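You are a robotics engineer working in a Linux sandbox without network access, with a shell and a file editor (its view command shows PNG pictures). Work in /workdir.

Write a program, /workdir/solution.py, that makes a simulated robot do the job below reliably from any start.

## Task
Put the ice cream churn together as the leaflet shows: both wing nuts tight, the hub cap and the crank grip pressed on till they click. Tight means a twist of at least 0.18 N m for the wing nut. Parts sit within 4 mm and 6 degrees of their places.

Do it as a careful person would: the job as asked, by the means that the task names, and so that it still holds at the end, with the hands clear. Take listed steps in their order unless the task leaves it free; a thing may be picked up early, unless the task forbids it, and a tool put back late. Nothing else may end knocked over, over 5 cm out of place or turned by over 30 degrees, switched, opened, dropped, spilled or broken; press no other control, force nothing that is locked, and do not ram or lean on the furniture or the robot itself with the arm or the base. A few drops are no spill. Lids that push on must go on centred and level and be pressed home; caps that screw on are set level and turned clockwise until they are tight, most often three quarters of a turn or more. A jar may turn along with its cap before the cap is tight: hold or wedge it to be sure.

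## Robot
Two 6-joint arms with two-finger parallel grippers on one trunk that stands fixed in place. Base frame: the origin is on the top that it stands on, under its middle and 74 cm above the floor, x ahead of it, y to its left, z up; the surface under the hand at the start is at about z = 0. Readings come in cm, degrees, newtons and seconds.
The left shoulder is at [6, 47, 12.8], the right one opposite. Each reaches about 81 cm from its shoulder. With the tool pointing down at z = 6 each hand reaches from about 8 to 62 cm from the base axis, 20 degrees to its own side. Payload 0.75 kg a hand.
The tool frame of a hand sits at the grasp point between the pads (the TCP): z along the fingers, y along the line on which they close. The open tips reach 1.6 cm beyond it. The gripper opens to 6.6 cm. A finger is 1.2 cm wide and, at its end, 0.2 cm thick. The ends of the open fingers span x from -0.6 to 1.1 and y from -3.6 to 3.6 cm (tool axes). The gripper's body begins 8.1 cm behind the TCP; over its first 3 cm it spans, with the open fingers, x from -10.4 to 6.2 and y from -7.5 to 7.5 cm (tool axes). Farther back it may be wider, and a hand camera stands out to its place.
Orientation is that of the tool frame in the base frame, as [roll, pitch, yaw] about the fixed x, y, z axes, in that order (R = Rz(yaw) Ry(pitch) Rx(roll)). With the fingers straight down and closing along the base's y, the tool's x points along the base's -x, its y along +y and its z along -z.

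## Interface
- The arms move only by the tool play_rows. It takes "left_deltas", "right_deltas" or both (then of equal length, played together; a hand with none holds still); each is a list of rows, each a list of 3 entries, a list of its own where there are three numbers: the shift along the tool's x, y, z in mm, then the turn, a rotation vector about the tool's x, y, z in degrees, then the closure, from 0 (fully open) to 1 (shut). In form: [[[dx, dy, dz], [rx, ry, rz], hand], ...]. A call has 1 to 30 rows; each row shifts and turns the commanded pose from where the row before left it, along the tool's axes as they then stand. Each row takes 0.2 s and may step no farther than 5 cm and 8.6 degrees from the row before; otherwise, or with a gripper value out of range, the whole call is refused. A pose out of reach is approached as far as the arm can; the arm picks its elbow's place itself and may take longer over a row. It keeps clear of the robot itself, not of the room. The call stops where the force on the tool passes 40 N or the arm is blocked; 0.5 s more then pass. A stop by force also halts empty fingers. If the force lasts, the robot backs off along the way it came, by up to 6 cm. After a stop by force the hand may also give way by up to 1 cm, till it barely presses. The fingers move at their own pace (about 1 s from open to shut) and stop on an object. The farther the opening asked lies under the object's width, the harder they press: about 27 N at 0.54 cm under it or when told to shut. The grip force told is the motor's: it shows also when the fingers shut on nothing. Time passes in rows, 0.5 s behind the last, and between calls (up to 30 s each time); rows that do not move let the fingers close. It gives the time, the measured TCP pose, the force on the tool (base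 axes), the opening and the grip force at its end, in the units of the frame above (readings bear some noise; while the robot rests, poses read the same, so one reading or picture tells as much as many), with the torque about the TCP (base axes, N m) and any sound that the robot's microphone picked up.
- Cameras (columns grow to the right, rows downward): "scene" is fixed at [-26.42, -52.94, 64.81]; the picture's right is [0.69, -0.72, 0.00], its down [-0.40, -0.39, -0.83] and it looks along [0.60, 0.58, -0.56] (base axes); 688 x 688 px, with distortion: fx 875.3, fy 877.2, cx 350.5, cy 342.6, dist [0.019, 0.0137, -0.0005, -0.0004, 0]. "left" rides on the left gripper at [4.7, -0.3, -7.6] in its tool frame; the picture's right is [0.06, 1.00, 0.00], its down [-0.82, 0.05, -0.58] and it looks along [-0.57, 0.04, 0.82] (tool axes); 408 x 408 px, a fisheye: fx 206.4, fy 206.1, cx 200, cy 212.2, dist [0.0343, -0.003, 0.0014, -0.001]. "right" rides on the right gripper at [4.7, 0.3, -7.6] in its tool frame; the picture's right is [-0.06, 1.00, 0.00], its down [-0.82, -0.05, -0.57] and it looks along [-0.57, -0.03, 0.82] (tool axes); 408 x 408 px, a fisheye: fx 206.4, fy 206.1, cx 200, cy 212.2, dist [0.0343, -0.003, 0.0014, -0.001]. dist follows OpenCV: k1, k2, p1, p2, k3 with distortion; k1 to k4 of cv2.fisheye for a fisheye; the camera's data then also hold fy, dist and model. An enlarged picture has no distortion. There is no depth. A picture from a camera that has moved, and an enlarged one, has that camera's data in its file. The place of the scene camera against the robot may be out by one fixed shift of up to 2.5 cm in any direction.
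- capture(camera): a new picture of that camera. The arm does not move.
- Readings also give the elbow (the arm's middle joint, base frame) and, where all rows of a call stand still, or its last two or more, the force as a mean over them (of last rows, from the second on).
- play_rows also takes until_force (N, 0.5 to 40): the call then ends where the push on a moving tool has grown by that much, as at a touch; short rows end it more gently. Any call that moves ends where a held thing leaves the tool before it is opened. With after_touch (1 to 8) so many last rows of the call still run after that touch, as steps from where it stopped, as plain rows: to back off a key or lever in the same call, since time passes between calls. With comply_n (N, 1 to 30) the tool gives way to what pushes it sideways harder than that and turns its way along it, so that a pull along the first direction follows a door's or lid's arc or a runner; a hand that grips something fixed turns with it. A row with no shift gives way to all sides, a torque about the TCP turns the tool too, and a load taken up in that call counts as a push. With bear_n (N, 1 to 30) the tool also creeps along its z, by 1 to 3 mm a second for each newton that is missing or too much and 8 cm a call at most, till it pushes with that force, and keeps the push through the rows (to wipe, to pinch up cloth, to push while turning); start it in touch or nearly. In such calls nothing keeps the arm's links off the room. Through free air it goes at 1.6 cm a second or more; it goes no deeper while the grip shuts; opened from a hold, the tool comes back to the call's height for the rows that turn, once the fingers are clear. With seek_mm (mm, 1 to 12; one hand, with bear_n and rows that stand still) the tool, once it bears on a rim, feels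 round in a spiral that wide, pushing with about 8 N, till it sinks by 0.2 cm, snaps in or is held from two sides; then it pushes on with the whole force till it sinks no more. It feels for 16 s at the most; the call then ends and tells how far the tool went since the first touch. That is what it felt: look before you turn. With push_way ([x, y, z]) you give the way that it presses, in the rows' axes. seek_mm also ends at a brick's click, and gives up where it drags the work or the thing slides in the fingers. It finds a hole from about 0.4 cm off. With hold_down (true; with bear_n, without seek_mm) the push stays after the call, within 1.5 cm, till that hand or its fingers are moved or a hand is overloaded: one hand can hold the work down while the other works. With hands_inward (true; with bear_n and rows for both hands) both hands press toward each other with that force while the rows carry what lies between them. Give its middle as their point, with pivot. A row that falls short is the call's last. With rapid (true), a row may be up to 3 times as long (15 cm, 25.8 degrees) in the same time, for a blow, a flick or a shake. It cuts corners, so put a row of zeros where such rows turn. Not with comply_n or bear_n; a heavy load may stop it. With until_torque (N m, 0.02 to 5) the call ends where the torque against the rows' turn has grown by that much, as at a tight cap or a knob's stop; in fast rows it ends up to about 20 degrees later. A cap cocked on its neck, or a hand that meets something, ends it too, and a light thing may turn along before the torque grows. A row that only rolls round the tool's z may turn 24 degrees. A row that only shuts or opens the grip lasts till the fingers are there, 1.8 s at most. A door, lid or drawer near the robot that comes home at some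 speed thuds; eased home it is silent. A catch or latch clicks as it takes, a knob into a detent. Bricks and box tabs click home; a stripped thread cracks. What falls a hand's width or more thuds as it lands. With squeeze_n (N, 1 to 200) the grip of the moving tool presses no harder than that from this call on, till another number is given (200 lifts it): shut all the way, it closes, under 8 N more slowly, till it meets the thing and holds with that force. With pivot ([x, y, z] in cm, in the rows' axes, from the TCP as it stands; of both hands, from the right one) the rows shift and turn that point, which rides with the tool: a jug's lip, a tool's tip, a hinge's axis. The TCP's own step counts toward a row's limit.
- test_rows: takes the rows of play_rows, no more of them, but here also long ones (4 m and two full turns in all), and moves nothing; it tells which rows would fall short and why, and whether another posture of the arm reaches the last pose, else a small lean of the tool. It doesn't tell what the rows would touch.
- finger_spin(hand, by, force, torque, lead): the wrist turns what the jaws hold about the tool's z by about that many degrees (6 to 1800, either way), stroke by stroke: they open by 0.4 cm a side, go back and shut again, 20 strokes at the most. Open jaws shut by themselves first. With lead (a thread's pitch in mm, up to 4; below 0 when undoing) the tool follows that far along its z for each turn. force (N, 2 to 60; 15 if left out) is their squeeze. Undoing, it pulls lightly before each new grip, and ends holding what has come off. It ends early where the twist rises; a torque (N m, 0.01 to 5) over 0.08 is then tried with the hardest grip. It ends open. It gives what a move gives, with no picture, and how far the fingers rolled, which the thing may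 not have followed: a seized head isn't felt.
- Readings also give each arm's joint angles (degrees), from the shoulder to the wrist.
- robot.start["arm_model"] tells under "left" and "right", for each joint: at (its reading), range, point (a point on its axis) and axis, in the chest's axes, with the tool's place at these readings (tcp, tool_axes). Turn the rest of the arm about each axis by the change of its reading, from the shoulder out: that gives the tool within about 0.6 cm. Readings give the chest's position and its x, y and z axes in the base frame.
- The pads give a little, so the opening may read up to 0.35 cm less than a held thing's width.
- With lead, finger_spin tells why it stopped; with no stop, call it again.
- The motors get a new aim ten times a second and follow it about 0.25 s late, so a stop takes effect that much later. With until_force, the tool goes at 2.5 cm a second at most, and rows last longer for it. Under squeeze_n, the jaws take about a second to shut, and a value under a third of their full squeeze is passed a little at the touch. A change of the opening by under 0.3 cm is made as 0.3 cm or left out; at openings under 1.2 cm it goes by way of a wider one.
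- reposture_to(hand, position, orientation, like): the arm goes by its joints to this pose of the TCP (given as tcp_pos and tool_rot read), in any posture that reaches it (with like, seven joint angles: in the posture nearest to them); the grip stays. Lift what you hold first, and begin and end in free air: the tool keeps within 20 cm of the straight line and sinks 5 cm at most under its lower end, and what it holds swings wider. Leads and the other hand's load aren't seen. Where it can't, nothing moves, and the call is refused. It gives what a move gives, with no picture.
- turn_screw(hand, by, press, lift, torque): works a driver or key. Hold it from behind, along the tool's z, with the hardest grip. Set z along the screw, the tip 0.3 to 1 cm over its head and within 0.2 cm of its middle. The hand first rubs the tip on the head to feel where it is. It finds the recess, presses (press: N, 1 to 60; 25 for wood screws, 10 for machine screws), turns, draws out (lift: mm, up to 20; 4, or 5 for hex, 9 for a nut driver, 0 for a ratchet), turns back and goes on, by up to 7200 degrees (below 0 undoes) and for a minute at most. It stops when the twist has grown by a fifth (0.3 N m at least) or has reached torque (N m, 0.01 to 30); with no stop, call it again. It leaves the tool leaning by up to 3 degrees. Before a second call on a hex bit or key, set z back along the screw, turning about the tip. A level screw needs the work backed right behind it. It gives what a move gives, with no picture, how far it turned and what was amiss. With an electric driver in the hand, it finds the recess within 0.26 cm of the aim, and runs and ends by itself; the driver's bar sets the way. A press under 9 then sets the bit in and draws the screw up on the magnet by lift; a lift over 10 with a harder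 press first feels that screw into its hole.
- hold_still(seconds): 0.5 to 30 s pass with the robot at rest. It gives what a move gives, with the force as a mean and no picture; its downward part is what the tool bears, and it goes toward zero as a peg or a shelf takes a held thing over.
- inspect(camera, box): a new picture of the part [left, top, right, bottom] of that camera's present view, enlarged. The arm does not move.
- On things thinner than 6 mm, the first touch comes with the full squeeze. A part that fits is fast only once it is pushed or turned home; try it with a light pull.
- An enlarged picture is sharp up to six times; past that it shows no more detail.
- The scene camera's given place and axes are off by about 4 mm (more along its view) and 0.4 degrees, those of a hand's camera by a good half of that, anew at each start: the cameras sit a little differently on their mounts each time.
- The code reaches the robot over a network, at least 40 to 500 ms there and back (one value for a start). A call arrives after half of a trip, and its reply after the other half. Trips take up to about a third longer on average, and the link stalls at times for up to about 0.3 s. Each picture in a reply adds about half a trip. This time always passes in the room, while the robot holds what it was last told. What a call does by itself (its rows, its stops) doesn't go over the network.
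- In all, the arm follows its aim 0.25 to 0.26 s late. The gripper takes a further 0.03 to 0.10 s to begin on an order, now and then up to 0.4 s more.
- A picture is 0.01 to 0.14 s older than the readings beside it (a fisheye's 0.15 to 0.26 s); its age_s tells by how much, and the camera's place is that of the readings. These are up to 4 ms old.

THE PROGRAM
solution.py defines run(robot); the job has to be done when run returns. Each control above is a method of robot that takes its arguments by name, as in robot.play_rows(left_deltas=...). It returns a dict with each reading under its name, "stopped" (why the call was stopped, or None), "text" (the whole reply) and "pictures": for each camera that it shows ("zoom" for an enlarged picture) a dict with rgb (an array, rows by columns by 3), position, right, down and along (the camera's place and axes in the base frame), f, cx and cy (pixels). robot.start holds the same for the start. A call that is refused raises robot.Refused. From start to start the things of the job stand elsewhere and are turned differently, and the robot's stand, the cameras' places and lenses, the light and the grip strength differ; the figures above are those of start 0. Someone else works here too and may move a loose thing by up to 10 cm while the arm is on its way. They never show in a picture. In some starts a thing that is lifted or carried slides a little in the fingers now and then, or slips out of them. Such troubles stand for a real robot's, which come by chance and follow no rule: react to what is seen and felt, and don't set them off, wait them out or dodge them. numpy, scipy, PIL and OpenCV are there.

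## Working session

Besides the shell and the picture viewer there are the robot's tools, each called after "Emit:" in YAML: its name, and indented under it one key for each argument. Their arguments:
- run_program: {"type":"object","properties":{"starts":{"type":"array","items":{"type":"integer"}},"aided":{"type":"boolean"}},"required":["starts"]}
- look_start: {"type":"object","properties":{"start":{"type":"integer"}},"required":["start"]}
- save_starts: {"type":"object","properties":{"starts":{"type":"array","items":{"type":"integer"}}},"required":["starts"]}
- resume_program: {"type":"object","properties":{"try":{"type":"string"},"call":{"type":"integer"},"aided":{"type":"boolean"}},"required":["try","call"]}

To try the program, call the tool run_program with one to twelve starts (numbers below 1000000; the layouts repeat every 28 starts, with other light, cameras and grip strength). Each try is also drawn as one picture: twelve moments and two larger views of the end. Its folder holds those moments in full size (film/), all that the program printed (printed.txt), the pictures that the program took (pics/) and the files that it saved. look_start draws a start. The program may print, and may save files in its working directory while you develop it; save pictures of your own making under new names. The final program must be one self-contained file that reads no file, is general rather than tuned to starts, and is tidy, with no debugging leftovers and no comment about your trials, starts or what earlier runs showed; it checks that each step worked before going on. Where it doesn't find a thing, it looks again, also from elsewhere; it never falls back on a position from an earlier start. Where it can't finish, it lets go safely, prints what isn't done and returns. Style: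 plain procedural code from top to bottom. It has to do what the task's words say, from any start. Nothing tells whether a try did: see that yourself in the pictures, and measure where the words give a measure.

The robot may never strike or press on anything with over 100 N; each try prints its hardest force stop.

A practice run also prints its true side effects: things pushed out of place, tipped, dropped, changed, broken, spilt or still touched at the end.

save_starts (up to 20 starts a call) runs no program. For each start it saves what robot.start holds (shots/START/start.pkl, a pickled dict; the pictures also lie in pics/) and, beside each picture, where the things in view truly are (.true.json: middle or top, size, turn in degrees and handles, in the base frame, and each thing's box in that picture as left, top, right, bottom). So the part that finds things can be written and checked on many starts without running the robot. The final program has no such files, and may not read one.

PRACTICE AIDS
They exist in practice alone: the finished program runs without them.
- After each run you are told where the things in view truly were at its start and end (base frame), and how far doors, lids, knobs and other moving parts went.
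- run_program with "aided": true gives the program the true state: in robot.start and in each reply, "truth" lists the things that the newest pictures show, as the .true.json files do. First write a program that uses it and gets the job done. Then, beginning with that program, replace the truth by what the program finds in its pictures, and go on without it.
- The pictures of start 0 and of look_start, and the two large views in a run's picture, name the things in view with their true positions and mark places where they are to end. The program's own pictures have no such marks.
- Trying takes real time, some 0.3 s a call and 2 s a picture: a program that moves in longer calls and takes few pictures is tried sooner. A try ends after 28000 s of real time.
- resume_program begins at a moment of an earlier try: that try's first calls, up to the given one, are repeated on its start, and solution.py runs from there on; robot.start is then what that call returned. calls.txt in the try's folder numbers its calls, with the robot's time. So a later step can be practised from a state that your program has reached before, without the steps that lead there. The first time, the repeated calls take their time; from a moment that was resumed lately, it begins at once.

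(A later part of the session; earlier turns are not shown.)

```bash
cd /workdir; cat parts/d_belief.py; cat parts/b_models.py
```

```text
# ---------------------------------------------------------------- what is believed about the room

# Each frame has a pose in its parent frame and six rows of the filter's square root for that pose's error.
PARTS = ('can', 'dasher', 'lid', 'bridge', 'bush', 'first nut', 'second nut', 'crank', 'cap', 'grip')
THINGS = ('tub', 'block', 'leaflet') + PARTS
FRAMES = ('scene',) + tuple(hand + end for hand in HANDS for end in (' stand', '', ' camera', ' fingers')) + THINGS
ROWS = {name: slice(6 * i, 6 * i + 6) for i, name in enumerate(FRAMES)}
JOINT_ROWS = {hand: slice(6 * len(FRAMES) + 12 * i, 6 * len(FRAMES) + 12 * i + 12) for i, hand in enumerate(HANDS)}
root = np.zeros((6 * len(FRAMES) + 24,) * 2)
frames, arms, last_places, mistakes, bumps = {}, {}, {}, [], []
# The share of its edges that a thing has to meet; the wooden grip, faint on a wooden table, is given a start.
MATCH, FAINT = 0.52, {'grip': 0.1}


def weight_share(hand, q):
    """How much of its greatest load each joint bears from the arm's own weight."""
    F, twists = links(hand, q), joint_twists(hand, q)
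    load = np.zeros(6)
    for point, mass, joints in ((F[2][:3, 3], 0.5, 2), (F[3][:3, 3], 0.6, 3), (apply(F[5], (0, 0, -11)), 0.4, 6)):
        load[:joints] -= mass * deg(twists[:3].T + np.cross(twists[3:].T, point))[:joints, 2]
    return load / (1, 70, 33, 3.6, 3.6, 1)


def joint_error_map(hand, q):
    """A joint's true angle differs from its reading by an offset and by its give under the arm's weight."""
    return np.hstack([np.eye(6), np.diag(weight_share(hand, q))])


def locate(name):
    """A frame's pose in the room, and its error as a twist for each of the filter's independent variables."""
    if name is None:
        return np.eye(4), np.zeros((6, len(root)))
    T, J = locate(frames[name]['parent'])
    if name in HANDS:
        errors = joint_error_map(name, arms[name]['joints'])
        q = arms[name]['joints'] + errors @ arms[name]['errors']
        J = J + adjoint(T) @ joint_twists(name, q) @ errors @ root[JOINT_ROWS[name]]
        T = T @ forward(name, q)
    T = T @ frames[name]['pose']
    return T, J + adjoint(T) @ root[ROWS[name]]


def place_of(name):
    return locate(name)[0]


def doubt(name, other):
    """The greatest standard error of where one frame lies from another."""
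    (T, J), (_, other_J) = locate(name), locate(other)
    return np.linalg.norm((adjoint(inv(T)) @ (J - other_J))[:3], 2)


def loosen(name, length, angle, about_pose=np.eye(4)):
    """Allows for a shift and a turn of these sizes that may have happened unseen."""
    extra = np.zeros((len(root), 6))
    extra[ROWS[name]] = spread(about_pose, length, angle)
    root[:] = np.linalg.qr(np.hstack([root, extra]).T, 'r').T


def assume(name, parent, T, length, angle, about_pose=np.eye(4)):
    frames[name] = dict(parent=parent, pose=T)
    root[ROWS[name]] = 0
    loosen(name, length, angle, about_pose)


def assume_resting(name, T, length, angle):
    """The thing rests on the table at about this pose; on its side it may have rolled."""
    middle = MESHES[kind(name)]['middle']
    assume(name, None, T, (length, length, 0.03), (0.3, 0.3, angle), inv(T) @ shift(apply(T, middle)))
    if on_its_side(T):
        loosen(name, 0, (1.5, 1.5, 12 if kind(name) == 'nut' else 0))


def attach(name, parent):
    """From now on the frame goes along with another one."""
    (T, J), (parent_T, parent_J) = locate(name), locate(parent)
    frames[name] = dict(parent=parent, pose=inv(parent_T) @ T)
    root[ROWS[name]] = adjoint(inv(T)) @ (J - parent_J)


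def forget(name):
    last_places[name] = place_of(name)
    mistakes.append((kind(name), last_places[name][:3, 3]))
    del frames[name]


def relabel(name, symmetry):
    """Describes a symmetrical part by another of its equal frames."""
    frames[name]['pose'] = frames[name]['pose'] @ symmetry
    root[ROWS[name]] = adjoint(inv(symmetry)) @ root[ROWS[name]]


def correct(step):
    for name, frame in frames.items():
        frame['pose'] = frame['pose'] @ twist(step[ROWS[name]])
    for hand in HANDS:
        arms[hand]['errors'] = arms[hand]['errors'] + step[JOINT_ROWS[hand]]


def take_joints(hand, q):
    """Notes new joint readings. The arm's small unmodelled error changes as it travels."""
    arm = arms[hand]
    arm['joints'] = q
    travel = norm(q - arm['joints_when_seen'])
    if travel > 0.3:
        kept = np.exp(-travel / 50)
        frames[hand]['pose'] = between(np.eye(4), frames[hand]['pose'], [kept])[0]
        root[ROWS[hand]] *= kept
        loosen(hand, 0.06 * np.sqrt(1 - kept ** 2), 0.14 * np.sqrt(1 - kept ** 2), shift(0, 0, -8))
        arm['joints_when_seen'] = q


def begin_belief(start):
    for record in (frames, last_places, mistakes, bumps):
        record.clear()
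    root[:] = 0
    for hand in HANDS:
        T = read_pose(start, hand)
        q = inverse(hand, T)
        arms[hand] = dict(joints=q, joints_when_seen=q, errors=np.zeros(12), opening=start[hand + '_gripper_width'],
                          given_mount=inv(T) @ given_pose(start['pictures'][hand]), lens=start['pictures'][hand])
        root[JOINT_ROWS[hand], JOINT_ROWS[hand]] = np.diag([2.5] * 6 + [0.8] * 6)
    assume('scene', None, given_pose(start['pictures']['scene']), 1.2, 0.4)
    frames['scene']['lens'] = start['pictures']['scene']
    for hand in HANDS:
        assume(hand + ' stand', None, np.eye(4), 0.6, 0.3, shift(SHOULDER[hand]))
        assume(hand, hand + ' stand', np.eye(4), 0.06, 0.14, shift(0, 0, -8))
        assume(hand + ' camera', hand, CAMERA_MOUNT[hand], (0.17, 0.17, 0.3), 0.3)
        assume(hand + ' fingers', hand, np.eye(4), 0.02, 0.1)


def shape_of(name):
    return fingertip_mesh(arms[name.split()[0]]['opening']) if kind(name) == 'fingers' else MESHES[kind(name)]


def blockers_in(camera, name):
    """The meshes and balls, in the camera's frame, that may hide the named thing."""
    view = inv(place_of(camera))
    meshes = [(shape_of(other), view @ place_of(other)) for other in THINGS if other in frames and other != name]
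    balls = [np.zeros((0, 4))]
    for hand in HANDS:
        T = view @ place_of(hand)
        if name != hand + ' fingers':
            meshes.append((finger_mesh(arms[hand]['opening'], 0.07), T))
        if camera != hand + ' camera':
            balls += [carried(T, HAND_BALLS), carried(view, arm_balls(hand, arms[hand]['joints']))]
    return meshes, np.vstack(balls + [carried(view, MAST_BALLS)])


def snapshot():
    return root.copy(), {name: dict(frame) for name, frame in frames.items()}, [arms[hand]['errors'] for hand in HANDS]


def go_back(saved):
    root[:] = saved[0]
    frames.clear()
    frames.update({name: dict(frame) for name, frame in saved[1].items()})
    for hand, errors in zip(HANDS, saved[2]):
        arms[hand]['errors'] = errors


def measure(picture, name, enough=MATCH, slack=None):
    """Fits a thing to a picture and, if it matches, learns from that. Gives the share of its edges that were met, or
    None where too little of it shows. With slack (the arguments of loosen) it allows for more than was expected."""
    shape, camera, saved = shape_of(name), picture['camera'], snapshot()
    if slack:
        loosen(*slack)
    for last in (False, False, True):
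        (T, J), (C, camera_J) = locate(name), locate(camera)
        T, B = inv(C) @ T, adjoint(inv(C)) @ (J - camera_J)
        blockers = blockers_in(camera, name)
        P, _ = outline(picture, shape, T, *blockers, most=120)
        score = None
        if len(P) < 16 or (doubt(name, camera) > 1 and in_view(picture, apply(T, shape['points'])).mean() < 0.75):
            break
        middle, size = apply(T, P.mean(0)), np.ptp(P, axis=0).max()
        blur = 0.008 + 0.25 * norm(middle) / picture['f']
        tipping = 0.1 + deg(blur / size)
        unsure = np.column_stack([spread(T @ shift(P.mean(0)), blur, (tipping, tipping, 4 if kind(name) in ROUND else tipping)),
                                  np.r_[middle * blur / size, 0, 0, 0]])
        A = np.linalg.cholesky(B @ B.T + unsure @ unsure.T)
        # The tub's many rings invite false fits, and the arms are gauged by it.
        y, information, score = best_fit(picture, shape, T, A, blockers, 16 * (name == 'tub' and doubt(name, camera) > 0.7))
        if score is None or norm(y) > 5:
            score = score and min(score, 0.3)
            break
        score += FAINT.get(name, 0)
        gain = np.linalg.solve(A, B).T
        step = root @ gain @ y
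        done = last or max(norm(step[rows][:3]) + 15 * norm(step[rows][3:]) for rows in ROWS.values()) < 1.5
        if score < enough * (1 if done else 0.8):
            break
        correct(step)
        if done:
            root[:] = root @ np.linalg.cholesky(np.eye(len(root)) - gain @ (np.eye(6) - inv(information)) @ gain.T)
            return score
    go_back(saved)
    return score


def try_moves(picture, name, moves):
    """Shifts the belief of a part by that one of some moves, in its own frame, after which its outline matches best."""
    def match(move):
        P, D = outline(picture, shape_of(name), T @ move, *blockers, most=80)
        return slide(picture, *edge_pixels(picture, T @ move, P, D), 5, shrink).max() if len(P) > 12 else 0

    if picture is not None:
        T, blockers = inv(place_of(picture['camera'])) @ place_of(name), blockers_in(picture['camera'], name)
        shrink = int(np.clip(picture['f'] / norm(T[:3, 3]) * shape_of(name)['radius'] / 25, 1, 8))
        relabel(name, max(moves, key=match))


def find_turn(picture, name):
    if kind(name) not in ROUND:
        try_moves(picture, name, rz(np.arange(0, SYMMETRY[kind(name)], 7.5)))


# ---------------------------------------------------------------- meshes, for the edges that a camera sees

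def circle(r, x=0.0, n=32):
    t = np.arange(n) * 2 * np.pi / n
    return r * (1 + (np.pi / n) ** 2 / 3) * np.stack([np.cos(t), np.sin(t)], 1) + [x, 0]


def slab(hx, hy, r=0.0, x=0.0, y=0.0):
    """The outline of a rectangle of these half sizes, with corners of radius r."""
    n = 6 if r else 1
    t = np.concatenate([np.linspace(0, np.pi / 2, n) + i * np.pi / 2 for i in range(4)])
    corners = np.repeat([[1, 1], [-1, 1], [-1, -1], [1, -1]], n, 0) * [hx - r, hy - r]
    return corners + r * np.stack([np.cos(t), np.sin(t)], 1) + [x, y]


def level(outline, z):
    return np.column_stack([outline, np.full(len(outline), z)])


def loft(rings, hides=True):
    """A skin over rings of points. Each edge names its two points and its two faces."""
    rings = np.array(rings, float)
    a = np.arange(rings.shape[0] * rings.shape[1]).reshape(rings.shape[:2])
    b = np.roll(a, -1, 1)
    faces = np.stack([a[:-1], b[:-1], b[1:], a[1:]], -1).reshape(-1, 4)
    edges = np.vstack([np.stack([a[1:-1], b[1:-1], a[:-2], a[1:-1]], -1).reshape(-1, 4),
                       np.stack([a[:-1], a[1:], a[:-1], np.roll(a[:-1], 1, 1)], -1).reshape(-1, 4)])
    return dict(points=rings.reshape(-1, 3), faces=faces, edges=edges, hides=np.full(len(faces), hides))


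def capped(rings):
    ends = [ring.mean(0) + (ring - ring.mean(0)) * 1e-3 for ring in (rings[0], rings[-1])]
    return loft([ends[0], *rings, ends[1]])


def lathe(*profile, x=0.0, n=32):
    return loft([level(circle(max(r, 1e-3), x, n), z) for r, z in profile])


def prism(outline, z0, z1):
    return capped([level(outline, z0), level(outline, z1)])


def hole(outline, z0, z1):
    wider = outline + (outline - outline.mean(0)) * 0.05
    return loft([level(wider, z1), level(outline, z1), level(outline, z0), level(wider, z0)], hides=False)


def moved(piece, T):
    return dict(piece, points=apply(T, piece['points']))


def mesh(*pieces):
    first_point = np.cumsum([0] + [len(p['points']) for p in pieces])
    first_face = np.cumsum([0] + [len(p['faces']) for p in pieces])
    V = np.vstack([p['points'] for p in pieces])
    F = np.vstack([p['faces'] + i for p, i in zip(pieces, first_point)])
    E = np.vstack([p['edges'] + [i, i, j, j] for p, i, j in zip(pieces, first_point, first_face)])
    N = unit(1e6 * np.cross(V[F[:, 2]] - V[F[:, 0]], V[F[:, 3]] - V[F[:, 1]]))
    middle = (V.min(0) + V.max(0)) / 2
    return dict(points=V, faces=F, edges=E, normals=N, offsets=(N * V[F].mean(1)).sum(1),
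                hides=np.concatenate([p['hides'] for p in pieces]), sharp=(N[E[:, 2]] * N[E[:, 3]]).sum(1) < 0.91,
                middle=middle, radius=norm(V - middle).max())


# ---------------------------------------------------------------- the parts; each has its origin under its axis

STUD_X, STUD_TOP, CRANK_THROW, LEAFLET_SLOPE = 8.2, 17.56, 5.0, 60.0
WING = np.array([(0.74, 0.17), (1.19, 0.32), (1.78, 1.11), (1.77, 1.69), (1.49, 1.93), (1.12, 1.78), (0.68, 0.98)])
PADDLE = (prism(slab(0.355, 0.2, x=2.175), 0, 9.07), prism(slab(0.71, 0.2, x=1.11), 0, 0.78),
          prism(slab(0.71, 0.2, x=1.11), 8.1, 8.9))
MESHES = {
    'tub': mesh(lathe((0, 0.1), (6.58, 0.1), (6.58, 1.05), (5.72, 1.05), (5.86, 2.78), (5.89, 2.78), (5.97, 3.78),
                      (5.94, 3.78), (6.24, 7.6), (6.27, 7.6), (6.35, 8.6), (6.32, 8.6), (6.4, 9.68), (5.52, 9.68),
                      (4.8, 1.05), (0, 1.05), n=48),
                lathe((4.32, 1.2), (4.32, 3.12), (3.5, 3.12), (3.1, 1.9), (3.1, 1.2)),
                *[prism(slab(0.88, 1.05, 0.2, x), 0.3, 15.38) for x in (STUD_X, -STUD_X)],
                *[lathe((0.3, 15.38), (0.3, 17.41), (0.18, STUD_TOP), (0, STUD_TOP), x=x, n=16) for x in (STUD_X, -STUD_X)]),
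    'can': mesh(lathe((0, 0), (2.74, 0), (2.945, 0.2), (2.945, 11.52), (2.71, 11.52), (2.71, 0.3), (0, 0.3), n=48)),
    'dasher': mesh(lathe((0, 0), (0.5, 0), (0.5, 15.48), (0, 15.48), n=24), prism(slab(0.34, 0.34), 15.48, 16.85),
                   lathe((0.3, 16.85), (0.3, 17.85), (0.22, 17.95), (0, 17.95), n=16),
                   *[moved(piece, rz(a)) for piece in PADDLE for a in (0, 90, 180, 270)]),
    'lid': mesh(lathe((0.54, 0.1), (0.54, 0), (2.52, 0), (2.52, 0.6), (3.0, 0.6), (3.0, 0.91), (1.2, 0.91), (1.2, 2.19),
                      (0.54, 2.19), (0.54, 0.1), n=40)),
    'bridge': mesh(prism(slab(9.585, 1.683, 0.81), 0, 1.08), hole(circle(1.0), 0, 1.08),
                   *[hole(circle(0.365, x, 24), 0, 1.08) for x in (STUD_X, -STUD_X)]),
    'bush': mesh(lathe((0.6, 0.1), (0.6, 0), (0.91, 0), (0.91, 1.0), (1.342, 1.0), (1.342, 2.01), (0.6, 2.01), (0.6, 0.1))),
    'nut': mesh(lathe((0.41, 0.1), (0.41, 0), (0.78, 0), (0.78, 1.0), (0.41, 1.0), (0.41, 0.1)),
                *[moved(prism(WING, -0.19, 0.19), rz(a) @ rx(90)) for a in (0, 180)]),
    'crank': mesh(lathe((0, 0), (1.187, 0), (1.187, 1.35), (0, 1.35)), hole(slab(0.376, 0.376), 0, 1.35),
                  prism(slab(2.86, 0.72, 0.719, 2.86), 0, 0.7),
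                  lathe((0.4, 0.7), (0.4, 2.66), (0.32, 2.74), (0, 2.74), x=CRANK_THROW, n=24)),
    'cap': mesh(lathe((0, 0.9), (0.34, 0.9), (0.34, 0), (0.942, 0), (0.942, 1.39), (0.6, 1.69), (0, 1.69))),
    'grip': mesh(lathe((0, 1.5), (0.42, 1.5), (0.42, 0), (1.05, 0), (1.055, 2.12), (1.3, 3.0), (1.2, 3.7), (0.7, 4.1), (0, 4.1))),
    'block': mesh(prism(slab(8.5, 4.0, 0.3), 0, 2.4)),
    'leaflet': mesh(moved(prism(slab(21, 15.0, y=15.0), -0.3, 0), rx(LEAFLET_SLOPE))),
}

# The room that each takes up, as rounded boxes: x of the middle, half length, half width, corner radius, bottom, top.
BOXES = {
    'tub': [(0, 6.5, 6.5, 6.5, 0, 9.7), *[(x, 0.9, 1.05, 0.2, 0, 15.4) for x in (STUD_X, -STUD_X)],
            *[(x, 0.3, 0.3, 0.3, 15.4, STUD_TOP) for x in (STUD_X, -STUD_X)]],
    'can': [(0, 2.95, 2.95, 2.95, 0, 11.55)],
    'dasher': [(0, 2.55, 2.55, 2.55, 0, 9.1), (0, 0.5, 0.5, 0.5, 9.1, 17.95)],
    'lid': [(0, 3, 3, 3, 0, 0.91), (0, 1.2, 1.2, 1.2, 0.91, 2.2)],
    'bridge': [(0, 9.6, 1.7, 0.8, 0, 1.08)],
    'bush': [(0, 1.35, 1.35, 1.35, 0, 2.0)],
    'nut': [(0, 0.78, 0.78, 0.78, 0, 1.0), (0, 1.78, 0.2, 0.1, 0.5, 1.93)],
    'crank': [(0, 1.19, 1.19, 1.19, 0, 1.35), (2.86, 2.86, 0.72, 0.7, 0, 0.7), (CRANK_THROW, 0.4, 0.4, 0.4, 0.7, 2.75)],
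    'cap': [(0, 0.95, 0.95, 0.95, 0, 1.7)],
    'grip': [(0, 1.05, 1.05, 1.05, 0, 2.3), (0, 1.3, 1.3, 1.3, 2.3, 4.1)],
    'block': [(0, 8.5, 4.0, 0.3, 0, 2.4)],
}
ROUND = ('can', 'lid', 'bush', 'cap', 'grip')
# The turn about its axis after which each looks the same.
SYMMETRY = {'tub': 180, 'block': 180, 'leaflet': 360, 'dasher': 90, 'bridge': 180, 'nut': 180, 'crank': 360, **dict.fromkeys(ROUND, 15)}
# The tilts about its x axis at which each can rest, the upright one first.
RESTING_TILTS = {'tub': (0,), 'block': (0,), 'leaflet': (0,), 'can': (0, 90, 180), 'dasher': (0, 90), 'lid': (0, 180), 'bridge': (0,),
                 'bush': (0, 90, 67, 180), 'nut': (0, 90, 122, 180), 'crank': (0, 90, -90), 'cap': (0, 90, 180), 'grip': (0, 85)}


def kind(name):
    return name.split()[-1]


def on_its_side(T):
    return abs(T[2, 2]) < 0.7


def on_table(name, T):
    """The pose, raised or lowered until the part touches the table."""
    return shift(0, 0, -apply(T, MESHES[kind(name)]['points'])[:, 2].min()) @ T


RESTS = {name: [on_table(name, rx(tilt) @ shift(-MESHES[name]['middle'])) for tilt in tilts] for name, tilts in RESTING_TILTS.items()}
# On its side, the dasher mostly lies on two of its paddles.
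RESTS['dasher'].insert(1, on_table('dasher', RESTS['dasher'][1] @ rz(45)))


# ---------------------------------------------------------------- the hands

# Sections of a finger in the tool's frame: z, its span in x, and its span in y beyond half the opening.
FINGER = np.array([(-7.4, -2.6, 1.9, 0.55, 3.2), (-5.4, -2.5, 2.5, 0.45, 3.5), (-4.1, -2.1, 2.8, 0.4, 3.5),
                   (-3.2, -1.65, 1.86, 0.38, 2.18), (-1.4, -0.98, 1.5, 0.18, 1.35), (1.6, -0.14, 0.9, 0.0, 0.02)])
# Balls (x, y, z, radius) that cover the rail, the camera, its unused twin mount and the wrist; and the mast.
HAND_BALLS = np.array([(x, y, -9.4, 2.0) for x in (-1.2, 1.2) for y in np.linspace(-6, 6, 7)]
                      + [(5.1, 0, -8.6, 1.6), (3.4, 0, -10.2, 1.6), (-9.2, 1, -11.2, 3.3), (-9.2, -1, -11.2, 3.3),
                         (-5, 0, -12, 2.5), (0, 0, -12.8, 3.6), (0, 0, -16.5, 3.9), (0, 0, -20, 4.6)])
MAST_BALLS = np.array([(-0.22 * z, 0, z, 5.3 if z < 8 else 2.8) for z in np.arange(1.0, 70, 3)])
CAMERA_MOUNT = {'left': shift(4.717, -0.285, -7.548) @ turn([-28.072, -26.426, 83.634]),
                'right': shift(4.694, 0.29, -7.531) @ turn([-26.864, -28.53, 90.214])}


def finger_rings(opening, side, sections=FINGER, fat=0.0):
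    return [level(slab((x1 - x0) / 2 + fat, (y1 - y0) / 2 + fat, 0, (x0 + x1) / 2, side * (opening + y0 + y1) / 2), z)
            for z, x0, x1, y0, y1 in sections]


def finger_mesh(opening, fat=0.0):
    return mesh(*[capped(finger_rings(opening, side, fat=fat)) for side in (1, -1)])


def fingertip_mesh(opening):
    return mesh(*[loft(finger_rings(opening, side, FINGER[-3:])) for side in (1, -1)],
                *[capped(finger_rings(opening, side, FINGER[[-1, -1]] + [[-0.02, 0, 0, 0, 0], [0] * 5])) for side in (1, -1)])


def finger_points(opening):
    heights = (1.6, 1.1, 0.5, -0.3, -1.4, -2.4, -3.4, -4.5, -5.6, -6.6)
    sections = np.array([np.interp(heights, FINGER[:, 0], column) for column in FINGER.T]).T
    corners = np.array([ring for side in (1, -1) for ring in finger_rings(opening, side, sections)])
    return level(np.concatenate([corners, (corners + np.roll(corners, 1, 1)) / 2]).reshape(-1, 3), 0)


def hand_balls(opening):
    return np.vstack([finger_points(opening), HAND_BALLS])


def arm_balls(hand, q):
    """Balls along the upper arm and the forearm, in the base frame."""
    _, shoulder, elbow, wrist = [F[..., None, :3, 3] for F in links(hand, q)[:4]]
    t = np.linspace(0, 1, 8)[:-1, None]
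    middles = np.concatenate([shoulder + (elbow - shoulder) * t, elbow + (wrist - elbow) * t], -2)
    radii = np.array([5, 4.5, 4.5, 5, 5.5, 6.5, 7, 6.5, 5, 4.3, 4.3, 4, 3.7, 3.7])[:, None]
    return np.concatenate([middles, np.broadcast_to(radii, middles.shape[:-1] + (1,))], -1)


def carried(T, balls):
    """The balls, moved by a pose or by each of a stack of poses."""
    middles = balls[:, :3] @ np.swapaxes(T[..., :3, :3], -1, -2) + T[..., None, :3, 3]
    return np.concatenate([middles, np.broadcast_to(balls[:, 3:], middles.shape[:-1] + (1,))], -1)
```

```bash
cd /workdir; cat parts/e_planning.py; cat dev/t18.py; ls dev; ls tries 2>/dev/null | tail -5; ls
```

```text
# ---------------------------------------------------------------- keeping clear of things

def box_gap(points, box):
    """How far points lie outside a rounded box."""
    x, hx, hy, r, z0, z1 = box
    dx, dy = np.abs(points[..., 0] - x) - hx + r, np.abs(points[..., 1]) - hy + r
    side = np.hypot(np.maximum(dx, 0), np.maximum(dy, 0)) + np.minimum(np.maximum(dx, dy), 0) - r
    end = np.maximum(z0 - points[..., 2], points[..., 2] - z1)
    return np.hypot(np.maximum(side, 0), np.maximum(end, 0)) + np.minimum(np.maximum(side, end), 0)


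def skin(name):
    """Balls of no size all over a part's surface."""
    points = []
    for x, hx, hy, r, z0, z1 in BOXES[kind(name)]:
        ring = slab(hx, hy, r, x)
        ring = np.vstack([ring, ring[:1]])
        way = np.r_[0, np.cumsum(norm(np.diff(ring, axis=0)))]
        ring = np.stack([np.interp(np.arange(0, way[-1], 1.3), way, column) for column in ring.T], 1)
        points += [level(ring, z) for z in np.linspace(z0, z1, int((z1 - z0) / 2.5) + 2)]
    return level(np.vstack(points), 0)


def obstacles(skip=()):
    """Every known obstacle but the table, as a pose and a box."""
    found = [(place_of(name), box) for name in THINGS if name in frames and name not in skip and name != 'leaflet'
             for box in BOXES[kind(name)]]
    found += [(np.eye(4), (0, 5.6, 5.6, 5.6, 0, 9)), (ry(-12.5), (0, 3.2, 3.2, 3.2, 0, 80))]
    for hand in HANDS:
        T = place_of(hand + ' stand') @ shift(SHOULDER[hand] * (1, 1, 0))
        found += [(T @ rz(yaw), (0, 10.2, 4.2, 0, -1, 0.9)) for yaw in (0, 45, 90, 135)]
        found += [(T, (0, 8.8, 8.8, 8.8, 0, 1.8)), (T, (0, 6.5, 6.5, 6.5, 0, 9))]
    if 'leaflet' in frames:
        T = place_of('leaflet')
        found += [(T @ rx(LEAFLET_SLOPE) @ shift(0, 15, 0), (0, 21.3, 15.5, 0, -15, 0.2)), (T @ shift(0, 40, 0), (0, 200, 20, 0, 0, 150))]
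    return found


def lost_things():
    """Obstacles where things were last seen."""
    return [(T, box) for name, T in last_places.items() if name not in frames for box in BOXES[kind(name)]]


def clearance(balls, boxes):
    """The least gap between a set of balls (or each of a stack of sets) and the boxes."""
    sets = balls.reshape(-1, *balls.shape[-2:])
    middles = sets[..., :3].mean(1)
    radii = (norm(sets[..., :3] - middles[:, None]) + sets[..., 3]).max(1)
    gap = np.full(len(sets), 12.0)
    for T, box in boxes:
        near = box_gap(apply(inv(T), middles), box) - radii < gap
        if near.any():
            gap[near] = np.minimum(gap[near], (box_gap(apply(inv(T), sets[near, :, :3]), box) - sets[near, :, 3]).min(1))
    return gap.reshape(balls.shape[:-2])


def height_of(balls):
    return (balls[..., 2] - balls[..., 3]).min(-1)


def joints_for(hand, T):
    """The joint readings at which the tool truly has this pose in the room."""
    q = inverse(hand, inv(place_of(hand + ' stand')) @ T @ inv(frames[hand]['pose']))
    typical = q if q.ndim == 1 else np.array([0, 10, 80, 0, 70, 0])
    return q - joint_error_map(hand, typical) @ arms[hand]['errors'], q


def tool_at(hand, q):
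    """Where the tool truly is at these joint readings."""
    errors = joint_error_map(hand, q.reshape(-1, 6).mean(0)) @ arms[hand]['errors']
    return place_of(hand + ' stand') @ forward(hand, q + errors) @ frames[hand]['pose']


def reach_room(hand, T):
    read, true = joints_for(hand, T)
    return np.minimum(joint_room(read), joint_room(true) + 3)


def foot_gap(hand, q, balls):
    """How far balls on the hand stay from the zone round the arm's foot that the robot keeps it out of."""
    balls = carried(shift(-SHOULDER[hand] * (1, 1, 0)) @ forward(hand, q), balls)
    return (box_gap(balls[..., :3], (-0.7, 11.5, 10.3, 9.0, -5, 9.5)) - balls[..., 3]).min(-1)


def other_hand(hand):
    return HANDS[1 - HANDS.index(hand)]


def held_by(hand):
    return next((name for name in PARTS if name in frames and frames[name]['parent'] == hand), None)


def route(hand, goal, margin=3.0):
    """Joint readings along a clear way to the goal, or None. Near its two ends it may pass things more closely."""
    start, load, other = arms[hand]['joints'], held_by(hand), other_hand(hand)
    bare = hand_balls(arms[hand]['opening'])
    balls = np.vstack([bare, carried(frames[load]['pose'], skin(load))]) if load else bare
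    boxes = obstacles(skip=[load]) + lost_things()
    others = np.vstack([arm_balls(other, arms[other]['joints']), carried(place_of(other), hand_balls(FULL_OPENING)[::5])])

    def gaps(q):
        tools = tool_at(hand, q)
        near, far = carried(tools, balls), arm_balls(hand, q)[:, 3:]
        body = np.concatenate([carried(tools, HAND_BALLS), far], 1)
        apart = (norm(body[:, :, None, :3] - others[:, :3]) - body[:, :, None, 3] - others[:, 3]).min((1, 2))
        gap = np.min([clearance(np.concatenate([near, far], 1), boxes), height_of(near) / 3, apart - 1, foot_gap(hand, q, bare) + 1], 0)
        return gap, tools[:, :3, 3]

    end_gaps, ends = gaps(np.array([start, goal]))
    lifts = sorted(((a, b) for a in np.linspace(0, 1, 6) for b in np.linspace(0, 1, 6)), key=lambda ab: sum(ab) + max(ab))
    for attempt in range(120):
        vias = [q + part * (np.array([q[0], -15, 65, 0, 105, q[5]]) - q) for q, part in zip((start, goal), lifts[attempt % 36])]
        vias = np.clip(vias + chance.normal(0, 10, (2, 6)) * (attempt >= 36), JOINT_LOW, JOINT_HIGH) if attempt else vias
        corners = [start, *vias, goal]
        way = np.vstack([np.linspace(a, b, int(np.abs((b - a) * (1, 1, 0.8, 0.5, 0.4, 0.3)).max() / 2.5) + 2)[1:]
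                         for a, b in zip(corners, corners[1:])])
        gap, places = gaps(way)
        needed = np.minimum(margin, (end_gaps - 0.25 + 0.2 * np.maximum(norm(places[:, None] - ends) - 1, 0)).min(1))
        if (gap >= needed).all():
            return corners
    return None


# ---------------------------------------------------------------- choosing grasps

# For each kind: the width gripped, the height of the pads on it, how far down the fingers it lies,
# and the bearings of the grasps in its frame.
HOLDS = {'can': (5.89, 10.3, 0.4, (0,)), 'dasher': (1.0, 14.0, 0.7, range(0, 90, 15)), 'lid': (2.4, 1.85, 1.1, (0,)),
         'bridge': (3.37, 0.85, 1.1, (0,)), 'bush': (2.68, 1.7, 1.2, (0,)), 'nut': (3.56, 1.4, 1.2, (90,)),
         'crank': (2.37, 0.9, 1.1, (-30, -15, 0, 15, 30, 150, 165, 180, 195, 210)),
         'cap': (1.88, 1.0, 1.1, (0,)), 'grip': (2.6, 2.9, 0.9, (0,))}
# Where that place on a long part is not free, it is gripped so much farther along and taken into the open first.
SPARE_PLACES = {'can': [(0, 0, z) for z in (-2.3, -4.5, -6.8, -8.8)], 'dasher': [(0, 0, -3), (0, 0, 2)],
                'bridge': [(x, 0, 0) for x in (-6, -3, 3, 6)]}
PAD_X = 0.35
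TILTS = np.array([side + tilt for side in (0, 90, 180, -90) for tilt in (-38, -30, -20, -10, 0, 10, 20, 28, 36, 45)])
PINCH_TILTS = np.arange(-54, 55, 9)
BACK_OFF, LIFT, RELAY_COST = 5.0, 4.0, 3.0
# Squat and flat parts right themselves when they are let go at a slant of up to so much.
SQUAT = ('nut', 'bush', 'cap')
DROP_LEAN = {**dict.fromkeys(SQUAT, 25), 'bridge': 60, 'lid': 82, 'crank': 82}


def grasps(name):
    """Tool poses in the part's frame, and which of them are at a spare place."""
    width, height, depth, bearings = HOLDS[kind(name)]
    bearings, tilts = [a.ravel() for a in np.meshgrid(bearings, TILTS)]
    places = shift([(0, 0, 0), *SPARE_PLACES.get(name, ())]) @ shift(0, 0, height)
    tools = (places[:, None] @ pointing(bearings, tilts) @ shift(-PAD_X, 0, -depth)).reshape(-1, 4, 4)
    boxes = [(np.eye(4), box) for box in BOXES[kind(name)]]
    fit = (clearance(carried(tools, HAND_BALLS), boxes) > 0.5) & (clearance(carried(tools, finger_points(width + 1)), boxes) > 0)
    return tools[fit], np.flatnonzero(fit) >= len(tilts)


def equal_frames(name):
    return rz(np.arange(0, 360, SYMMETRY[kind(name)]))


def levelled(name):
    """The frame in which a part is gripped: its pose, but if it lies on its side, rolled a little so that a grasp is level.
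    A nut keeps some of its roll, so that the fingers meet its wings squarely enough."""
    T, (share, period) = place_of(name), (0.4, 180) if kind(name) == 'nut' else (1, 15)
    return T @ rz(share * wrap(heading(T[2]) + 90, period)) if on_its_side(T) else T


def wing_down(name):
    """Is it a nut with a wing's tip flat on the table? Only upright fingers that touch the table get hold of that."""
    return kind(name) == 'nut' and apply(place_of(name), [(1.78, 0, 1.4), (-1.78, 0, 1.4)])[:, 2].min() < 0.55


def opening_for(width, slack):
    return min(width + slack, FULL_OPENING)


def awkwardness(hand, ways, opening, boxes):
    """The cost of each of a stack of short ways of the tool. It is infinite where the arm can't go them."""
    room, q = reach_room(hand, ways).min(1), joints_for(hand, ways)[0]
    body = np.concatenate([carried(ways, HAND_BALLS), arm_balls(hand, q)[..., 3:, :]], -2)
    fingers = finger_points(opening)[::3]
    gap = np.min([clearance(carried(ways, fingers), boxes), clearance(body, boxes), height_of(body),
                  foot_gap(hand, q, np.vstack([fingers, HAND_BALLS]))], (0, 2))
    steady = np.abs(np.diff(q, axis=1)).max((1, 2)) < 70
    cost = 3 * np.exp(-np.abs(room) / 7) + 4 * np.exp(-np.abs(gap) / 0.8) + np.abs(q[:, 0, 5]) / 300 + np.abs(q[:, 0, 3]) / 150
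    return np.where((room > 0) & (gap > 0.1) & steady, cost, np.inf)


def pose_costs(hand, tools, rise, opening, boxes, most_roll=0.22):
    """The cost of each tool pose for gripping, with the ways back along the fingers and straight up."""
    costs = np.full(tools.shape[:-2], np.inf)
    fit = (np.abs(tools[..., 2, 1]) < np.where(tools[..., 2, 3] > 9, 0.7, most_roll)) & (lean(tools) > 122)
    fit[fit] = reach_room(hand, tools[fit]) > 0
    if fit.any():
        tools = tools[fit]
        ways = np.stack([tools, tools @ shift(0, 0, -BACK_OFF / 2), tools @ shift(0, 0, -BACK_OFF),
                         *[shift(0, 0, z) @ tools for z in (rise / 2, rise)]], 1)
        tilt, roll = deg(np.arcsin(-tools[:, 2, :2])).T
        costs[fit] = awkwardness(hand, ways, opening, boxes) + ((tilt - 15) / 50) ** 2 + (roll / 6) ** 2
    return costs


def settled(name, T):
    """The pose in which a part comes to rest when it is let go on the table."""
    return on_table(name, leaning(T, min(RESTING_TILTS[kind(name)], key=lambda tilt: abs(tilt - lean(T)))))


def aslant(name):
    """For a squat part that is not upright, the slant at which to let it go."""
    if kind(name) not in SQUAT or lean(place_of(name)) < 45:
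        return []
    return [on_table(name, rx(DROP_LEAN[kind(name)]) @ RESTS[kind(name)][0])]


def table_poses(name, rests, count=10, jitter=0):
    """Poses in which to set a part down, at places well apart with room round them and away from any bump."""
    boxes = obstacles([name]) + [(shift(T[0, 3], T[1, 3], 0), (0, 4, 4, 4, 0, 2)) for T in bumps if T[2, 3] < 6]
    places = np.array([(x, y, 0.0) for x in np.arange(8, 50, 2) for y in np.arange(-28, 50, 2)])
    merit = np.minimum(clearance(level(places + (0, 0, 1), 0)[:, None], boxes), 11) - np.abs(places[:, 1]) / 12
    merit += jitter * chance.random(len(places))
    poses = []
    for _ in range(count):
        place = places[merit.argmax()]
        merit[norm(places - place) < 8] = -np.inf
        poses += [shift(place) @ rz(yaw) @ rest for rest in rests
                  for yaw in np.arange(0, SYMMETRY[kind(name)] if lean(rest) < 1e-3 else 360, 45)]
    return [T for T in poses if clearance(carried(T, skin(name)), boxes) > 2.5]


def plan_move(name, seats, rise, jitter):
    """The first leg of the best way to a seat, by way of the table where the part has to be turned up or handed over.
    Gives the hand, the part's frame, the grasp, its width, and the poses on the table to choose from (None for the seat);
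    or None if there is no way. Jitter in the costs leads to another choice than the last."""
    width, _, depth, _ = HOLDS[kind(name)]
    (tools, spare), same, boxes = grasps(name), equal_frames(name), obstacles([name])

    def costs_at(T):
        placed = (T @ same)[:, None] @ tools
        lever = norm((placed @ (PAD_X, 0, depth, 1))[..., :2] - apply(T, MESHES[kind(name)]['middle'])[:2])
        costs = np.array([pose_costs(hand, placed, LIFT, opening_for(width, 1.3), boxes) for hand in HANDS])
        return costs + 2 * spare + lever * {'can': 1.5, 'bridge': 0.3}.get(name, 0)

    def slant_costs(T):
        return ((180 - lean((T @ same)[:, None] @ tools)) / 10) ** 2

    here = costs_at(levelled(name)) + wing_down(name) * slant_costs(place_of(name))
    here += jitter * chance.random((2, 1, len(tools)))
    onward = np.array([pose_costs(hand, seats[:, None] @ tools, rise, opening_for(width, 1.0), boxes).min(0) for hand in HANDS])
    onward[:, spare] = np.inf
    via, stops, puts, takes = np.full(onward.shape, -1), [], [], []
    upright, *others = RESTS[kind(name)]
    for relays, rests in enumerate(([upright], aslant(name) + others[:1]), 1):
        if (here.min(1) + onward).min() < 3 + relays * (RELAY_COST + 1.5):
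            break
        stops += table_poses(name, rests)
        for T in stops[len(puts):]:
            costs = costs_at(T)
            puts.append(costs.min(1))
            if 1 < lean(T) < 45:
                costs = costs_at(settled(name, T))
            elif on_its_side(T) and kind(name) == 'nut':
                costs = costs + slant_costs(T) + 3
            takes.append(costs.min(1) + lean(T) / 45)
        for _ in range(2 if stops else 0):
            total = np.array(puts) + (np.array(takes) + onward).min((1, 2))[:, None, None] + RELAY_COST
            via = np.where(total.min(0) < onward, total.argmin(0), via)
            onward = np.minimum(total.min(0), onward)
    total = here.min(1) + onward
    h, g = np.unravel_index(total.argmin(), total.shape)
    if not np.isfinite(total[h, g]):
        return None
    return HANDS[h], same[here[h, :, g].argmin()], tools[g], width, None if via[h, g] < 0 else stops[via[h, g]] @ same


def plan_pinch(name, jitter):
    """A move into the open for a part that no proper grasp fits. It is pinched whichever way it can be,
    and let go as it lay or, if the hand can turn it so far, at a slant from which it rights itself."""
    T, shape, boxes = place_of(name), MESHES[kind(name)], obstacles([name])
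    point = shift(apply(T, (0, 0, min(shape['middle'][2], HOLDS[kind(name)][1]))))
    releases = np.array([pointing(0, tilt) @ rx(roll) for tilt in PINCH_TILTS for roll in (0, -40, 40)])
    slant, options = DROP_LEAN.get(kind(name), 0) * (lean(T) > 45), []
    for bearing in heading(T[:3, 2 if on_its_side(T) else 0]) + np.arange(0, 360, 15):
        tools = point @ pointing(bearing, PINCH_TILTS) @ shift(-PAD_X, 0, -1.1)
        width = 2 * np.abs(apply(inv(tools[0]) @ T, shape['points'])[:, 1]).max()
        extra = 2 * width + 6 * (lean(releases[:, None] @ inv(tools) @ T).min(0) > slant)
        for hand in HANDS if width < 6.2 else ():
            costs = pose_costs(hand, tools, LIFT, opening_for(width, 1.3), boxes) + extra + jitter * chance.random(len(tools))
            options += [(cost, hand, tool, width) for cost, tool in zip(costs, tools) if np.isfinite(cost)]
    plans = []
    for cost, hand, tool, width in sorted(options, key=lambda option: option[0])[:8]:
        for attitude in sorted((U for U in releases @ inv(tool) @ T if lean(U) < slant), key=lean) + [T]:
            stops = np.array(table_poses(name, [on_table(name, rz(yaw) @ pose(attitude)) for yaw in (0, 22)], 4, jitter=4))
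            if len(stops) and np.isfinite(pose_costs(hand, stops @ inv(T) @ tool, LIFT, opening_for(width, 1), boxes, 0.7).min()):
                plans.append((cost + lean(attitude) / 10, (hand, np.eye(4), inv(levelled(name)) @ tool, width, stops)))
                break
    if not plans:
        forget(name)
        raise Setback('no grasp leads the %s to its place' % name)
    return min(plans, key=lambda plan: plan[0])[1]
exec(open('/workdir/dev/lib.py').read())
st,th=load_start(0); begin_belief(st)
LAY=json.load(open('/workdir/dev/layouts.json'))
MESHES['spigot']=mesh(lathe((0.91,0.7),(0.91,1.0),(0,1.0)))
def blockers_in(c,n): return [],np.zeros((0,4))
def load(f):
    d=json.load(open(f)); d['rgb']=cv2.imread(f[:-4]+'png')[...,::-1].copy(); d['camera']='scene'; frames['scene']['pose']=given_pose(d); return d
def test(f,P,tag):
    d=load(f); C=given_pose(d)
    w=len(d['rgb'])/2; ray=C[:3,:3]@((w-d['cx'])/d['f'],(w-d['cy'])/d['f'],1); c=C[:3,3]+ray*(1.5-C[2,3])/ray[2]
    keep=RESTS['bush']; RESTS['bush']=keep[:1]; g=guesses(d,'bush',c,2.0); RESTS['bush']=keep
    s,T=refined(d,'bush',g[0][1],0); s,T=refined(d,'bush',T,0)
    out=[s]+[refined(d,'bush',T@shift(0,0,z)@rx(180)@shift(0,0,-z),0)[0] for z in (1.0,1.5)]+[refined(d,'spigot',T@shift(0,0,z),0)[0] for z in (1,2)]
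    print(tag,os.path.basename(f),np.array(out),'view %.0f'%(180-lean(C)))
for n in (420,426,428,429,436): test('/workdir/runs/057_start161/pics/%d_zoom.json'%n,None,'DOWN')
for run in sorted(glob.glob('/workdir/runs/057_*')+glob.glob('/workdir/runs/053_*')+glob.glob('/workdir/runs/050_*')):
    t=[t for t in LAY[str(int(run.split('start')[-1])%28)] if t['name']=='brass bush'][0]
    if t['tilt']>5: continue
    for f in sorted(glob.glob(run+'/pics/[2-5]??_zoom.json')):
        d=json.load(open(f)); v=np.array(t['centre'])-d['position']
        if 12<norm(v)<20 and norm(pixels(d,apply(inv(given_pose(d)),t['centre']))-204)<130 and d['f']>500: test(f,None,run[-3:]); break
cfg.json
common.py
cs.py
fr.py
gs.py
held.py
hooks.py
layouts.json
lib.py
m.py
mm.py
p1.py
p2.py
p20.py
p21.py
p22.py
p23.py
p24.py
p25.py
p26.py
p27.py
p28.py
p29.py
p3.py
p30.py
p31.py
p32.py
p33.py
p34.py
p4.py
sd.py
seen.py
sum.py
sumd.py
t1.py
t10.py
t11.py
t12.py
t13.py
t14.py
t15.py
t16.py
t17.py
t18.py
t2.py
t3.py
t4.py
t5.py
t6.py
t7.py
t8.py
t9.py
unused.py
x1.py
x2.py
x3.py
x4.py
x5.py
x6.py
x7.py
x8.py
xd.py
xe.py
xl.py
xn.py
xp.py
xr.py
xs.py
xw.py
build.py
cal.py
cal2.py
dev
dims.json
dims.py
dims2.py
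final_053.py
final_057.py
fing.py
looks
mont.py
parts
parts_bak_029
parts_bak_032
parts_bak_036
parts_bak_040
parts_bak_043
parts_bak_046
parts_bak_047
parts_bak_050
parts_bak_052
parts_bak_053
parts_bak_057
pics
runs
shots
solution.py
src
start0
```

```bash
cd /workdir; cat dev/xw.py; cat build.py; sed -n 1,200p parts/c_edges.py | grep -n "^def " ; grep -n "class Setback" -A3 parts/*.py; grep -n "def catch_up" -A25 parts/*.py; grep -n "def look" -A25 parts/f_motion.py; grep -n "def shoot" -A28 parts/f_motion.py; cat runs/057_start155/printed.txt | head; sed -n 425,460p runs/057_start155/calls.txt | cut -c1-150
```

```text
_survey=survey
def survey(robot):
    for n,p in CFG.get('lost',{}).items(): last_places[n]=shift(p)
    _survey(robot); say('missing',missing()); checkpoint('survey')
def main(robot):
    r=robot.hold_still(seconds=0.5)
    robot.start=dict(r,pictures={c:robot.capture(camera=c)['pictures'][c] for c in ('scene','left','right')})
    global PARTS
    begin_belief(robot.start); begin_motion(); survey(robot)
    for name in PARTS[:CFG['count']]:
        if not do_step(robot,name): break
    stand_clear(robot)
import sys,glob,json,re
src=''.join(open(f).read() for f in sorted(glob.glob('/workdir/parts/*.py')))
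mode=sys.argv[1] if len(sys.argv)>1 else 'final'
if mode!='final':
    cfg={}
    for a in sys.argv[2:]:
        k,v=a.split('=',1)
        try: cfg[k]=json.loads(v)
        except Exception: cfg[k]=v
    json.dump(cfg,open('/workdir/dev/cfg.json','w'))
    src+=open('/workdir/dev/hooks.py').read()+open('/workdir/dev/common.py').read()+open(f'/workdir/dev/{mode}.py').read()
else:
    src=''.join(l for l in src.splitlines(True) if not re.match(r'\s*(say|against_truth|checkpoint|debug_picture)\(',l) and not l.rstrip().endswith('# dev'))
    assert not re.search(r'\b(say|against_truth|checkpoint|debug_picture)\(',src)
open('/workdir/solution.py','w').write(src)
compile(src,'solution.py','exec'); print('built',mode,src.count('\n'),'lines')
8:def given_pose(picture):
13:def pixels(picture, X):
31:def in_view(picture, X, border=3):
37:def pixel_rates(picture, X):
43:def behind_mesh(X, shape, T):
62:def behind_balls(X, balls):
67:def outline(picture, shape, T, meshes=(), balls=np.zeros((0, 4)), most=250):
89:def edge_pixels(picture, T, P, D):
95:def smooth(picture):
101:def tone_steps(picture, u, n, reach):
118:def edge_maps(picture, shrink):
133:def slide(picture, u, n, steps, shrink):
146:def rough_fit(picture, T, A, P, D):
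171:def fine_fit(picture, shape, T, A, blockers, y, grain):
193:def best_fit(picture, shape, T, A, blockers, restarts):
parts/f_motion.py:11:class Setback(Exception):
parts/f_motion.py-12-    """A step went wrong and has to be tried again."""
parts/f_motion.py-13-
parts/f_motion.py-14-
parts/f_motion.py:223:def catch_up(picture, name, moves, *slack):
parts/f_motion.py-224-    """Finds a part anew that has made about one of these moves. Gives how well it then matches, or 0."""
parts/f_motion.py-225-    saved = snapshot()
parts/f_motion.py-226-    try_moves(picture, name, moves)
parts/f_motion.py-227-    loosen(name, *slack)
parts/f_motion.py-228-    score = study(picture, [name]).get(name) or 0
parts/f_motion.py-229-    say('  caught up', name, score)
parts/f_motion.py-230-    return score if score > MATCH + 0.05 else go_back(saved) or 0
parts/f_motion.py-231-
parts/f_motion.py-232-
parts/f_motion.py-233-def look(robot, hand, names, middle, radius, scene=True):
parts/f_motion.py-234-    """Measures things with a hand's camera and the scene camera. Gives how well each matched, for the hand if it saw it."""
parts/f_motion.py-235-    if held_by(hand):
parts/f_motion.py-236-        loosen(held_by(hand), (0.08, 0.015, 0.08), (0.5, 1.5, 1), grip_point(held_by(hand)))
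parts/f_motion.py-237-    pictures = [shoot(robot, hand), shoot(robot, hand, middle, radius), shoot(robot, 'scene', middle, radius + 2) if scene else None]
parts/f_motion.py-238-    scores = [study(picture, names) for picture in pictures]
parts/f_motion.py-239-    return {name: max(score.get(name) or 0 for score in scores[:2]) or scores[2].get(name) or 0 for name in names}
233:def look(robot, hand, names, middle, radius, scene=True):
234-    """Measures things with a hand's camera and the scene camera. Gives how well each matched, for the hand if it saw it."""
235-    if held_by(hand):
236-        loosen(held_by(hand), (0.08, 0.015, 0.08), (0.5, 1.5, 1), grip_point(held_by(hand)))
237-    pictures = [shoot(robot, hand), shoot(robot, hand, middle, radius), shoot(robot, 'scene', middle, radius + 2) if scene else None]
238-    scores = [study(picture, names) for picture in pictures]
239-    return {name: max(score.get(name) or 0 for score in scores[:2]) or scores[2].get(name) or 0 for name in names}
179:def shoot(robot, camera, middle=None, radius=None):
180-    """A picture from a hand or from the scene camera: the whole view, or the part round a point of the room."""
181-    frame = 'scene' if camera == 'scene' else camera + ' camera'
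182-    lens = frames['scene']['lens'] if camera == 'scene' else arms[camera]['lens']
183-    if middle is None:
184-        picture = listen(robot.capture(camera=camera))['pictures'][camera]
185-    else:
186-        X, size = apply(inv(place_of(frame)), middle), len(lens['rgb'])
187-        if not in_view(lens, X):
188-            return None
189-        half = np.clip(lens['f'] * radius / norm(X), size / 12, size / 2)
190-        u = np.clip(pixels(lens, X), half, size - half)
191-        box = [int(round(v)) for v in (*(u - half), *(u + half))]
192-        picture = listen(robot.inspect(camera=camera, box=box))['pictures']['zoom']
193-    if camera == 'scene':
194-        return dict(picture, camera=frame)
195-    return dict(picture, camera=frame, joints=inverse(camera, given_pose(picture) @ inv(arms[camera]['given_mount'])))
196-
197-
198-def grip_point(name):
199-    """The point between the pads, with the tool's axes, in the frame of a held part."""
200-    return inv(frames[name]['pose']) @ shift(PAD_X, 0, 1)
201-
202-
203-def study(picture, names):
204-    """Measures the named things in a picture, those whose place is best known first. Where one does not match,
205-    it may have slid in the fingers, or the hand may be farther off than expected."""
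206-    if picture is None:
207-        return {}
Setback with the bridge: stopped in row 7 (right hand): the held thing left the tool; the commanded pose is now the measured one.
Setback with the first nut: stopped in row 14 (left hand): the held thing left the tool; the commanded pose is now the measured one.
Setback with the first nut: the first nut is nowhere to be seen.
Setback with the first nut: the first nut is nowhere to be seen.
Setback with the first nut: the first nut is nowhere to be seen.
Setback with the first nut: the first nut is nowhere to be seen.
Setback with the first nut: the first nut is nowhere to be seen.
Setback with the first nut: the first nut is nowhere to be seen.
Setback with the first nut: the first nut is nowhere to be seen.
Setback with the first nut: the first nut is nowhere to be seen.
425 549.7 s play_rows
426 550.9 s play_rows
427 552.0 s play_rows
428 553.2 s play_rows
429 555.2 s play_rows
430 555.3 s capture
431 555.4 s inspect
432 555.6 s inspect
433 555.9 s inspect
434 561.3 s play_rows
435 562.1 s play_rows
436 563.3 s play_rows
437 564.9 s play_rows
438 571.4 s play_rows
439 571.4 s inspect
440 573.6 s inspect
441 574.9 s play_rows
442 581.1 s play_rows
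443 581.2 s capture
444 581.3 s inspect
445 581.7 s inspect
446 588.0 s play_rows
447 589.0 s play_rows
448 595.6 s play_rows
449 597.8 s play_rows
450 597.9 s capture
451 598.0 s inspect
452 598.5 s inspect
453 630.8 s play_rows
454 633.0 s play_rows
455 633.1 s inspect
456 633.2 s inspect
457 633.4 s inspect
458 633.5 s inspect
459 633.7 s capture
460 634.3 s inspect
```

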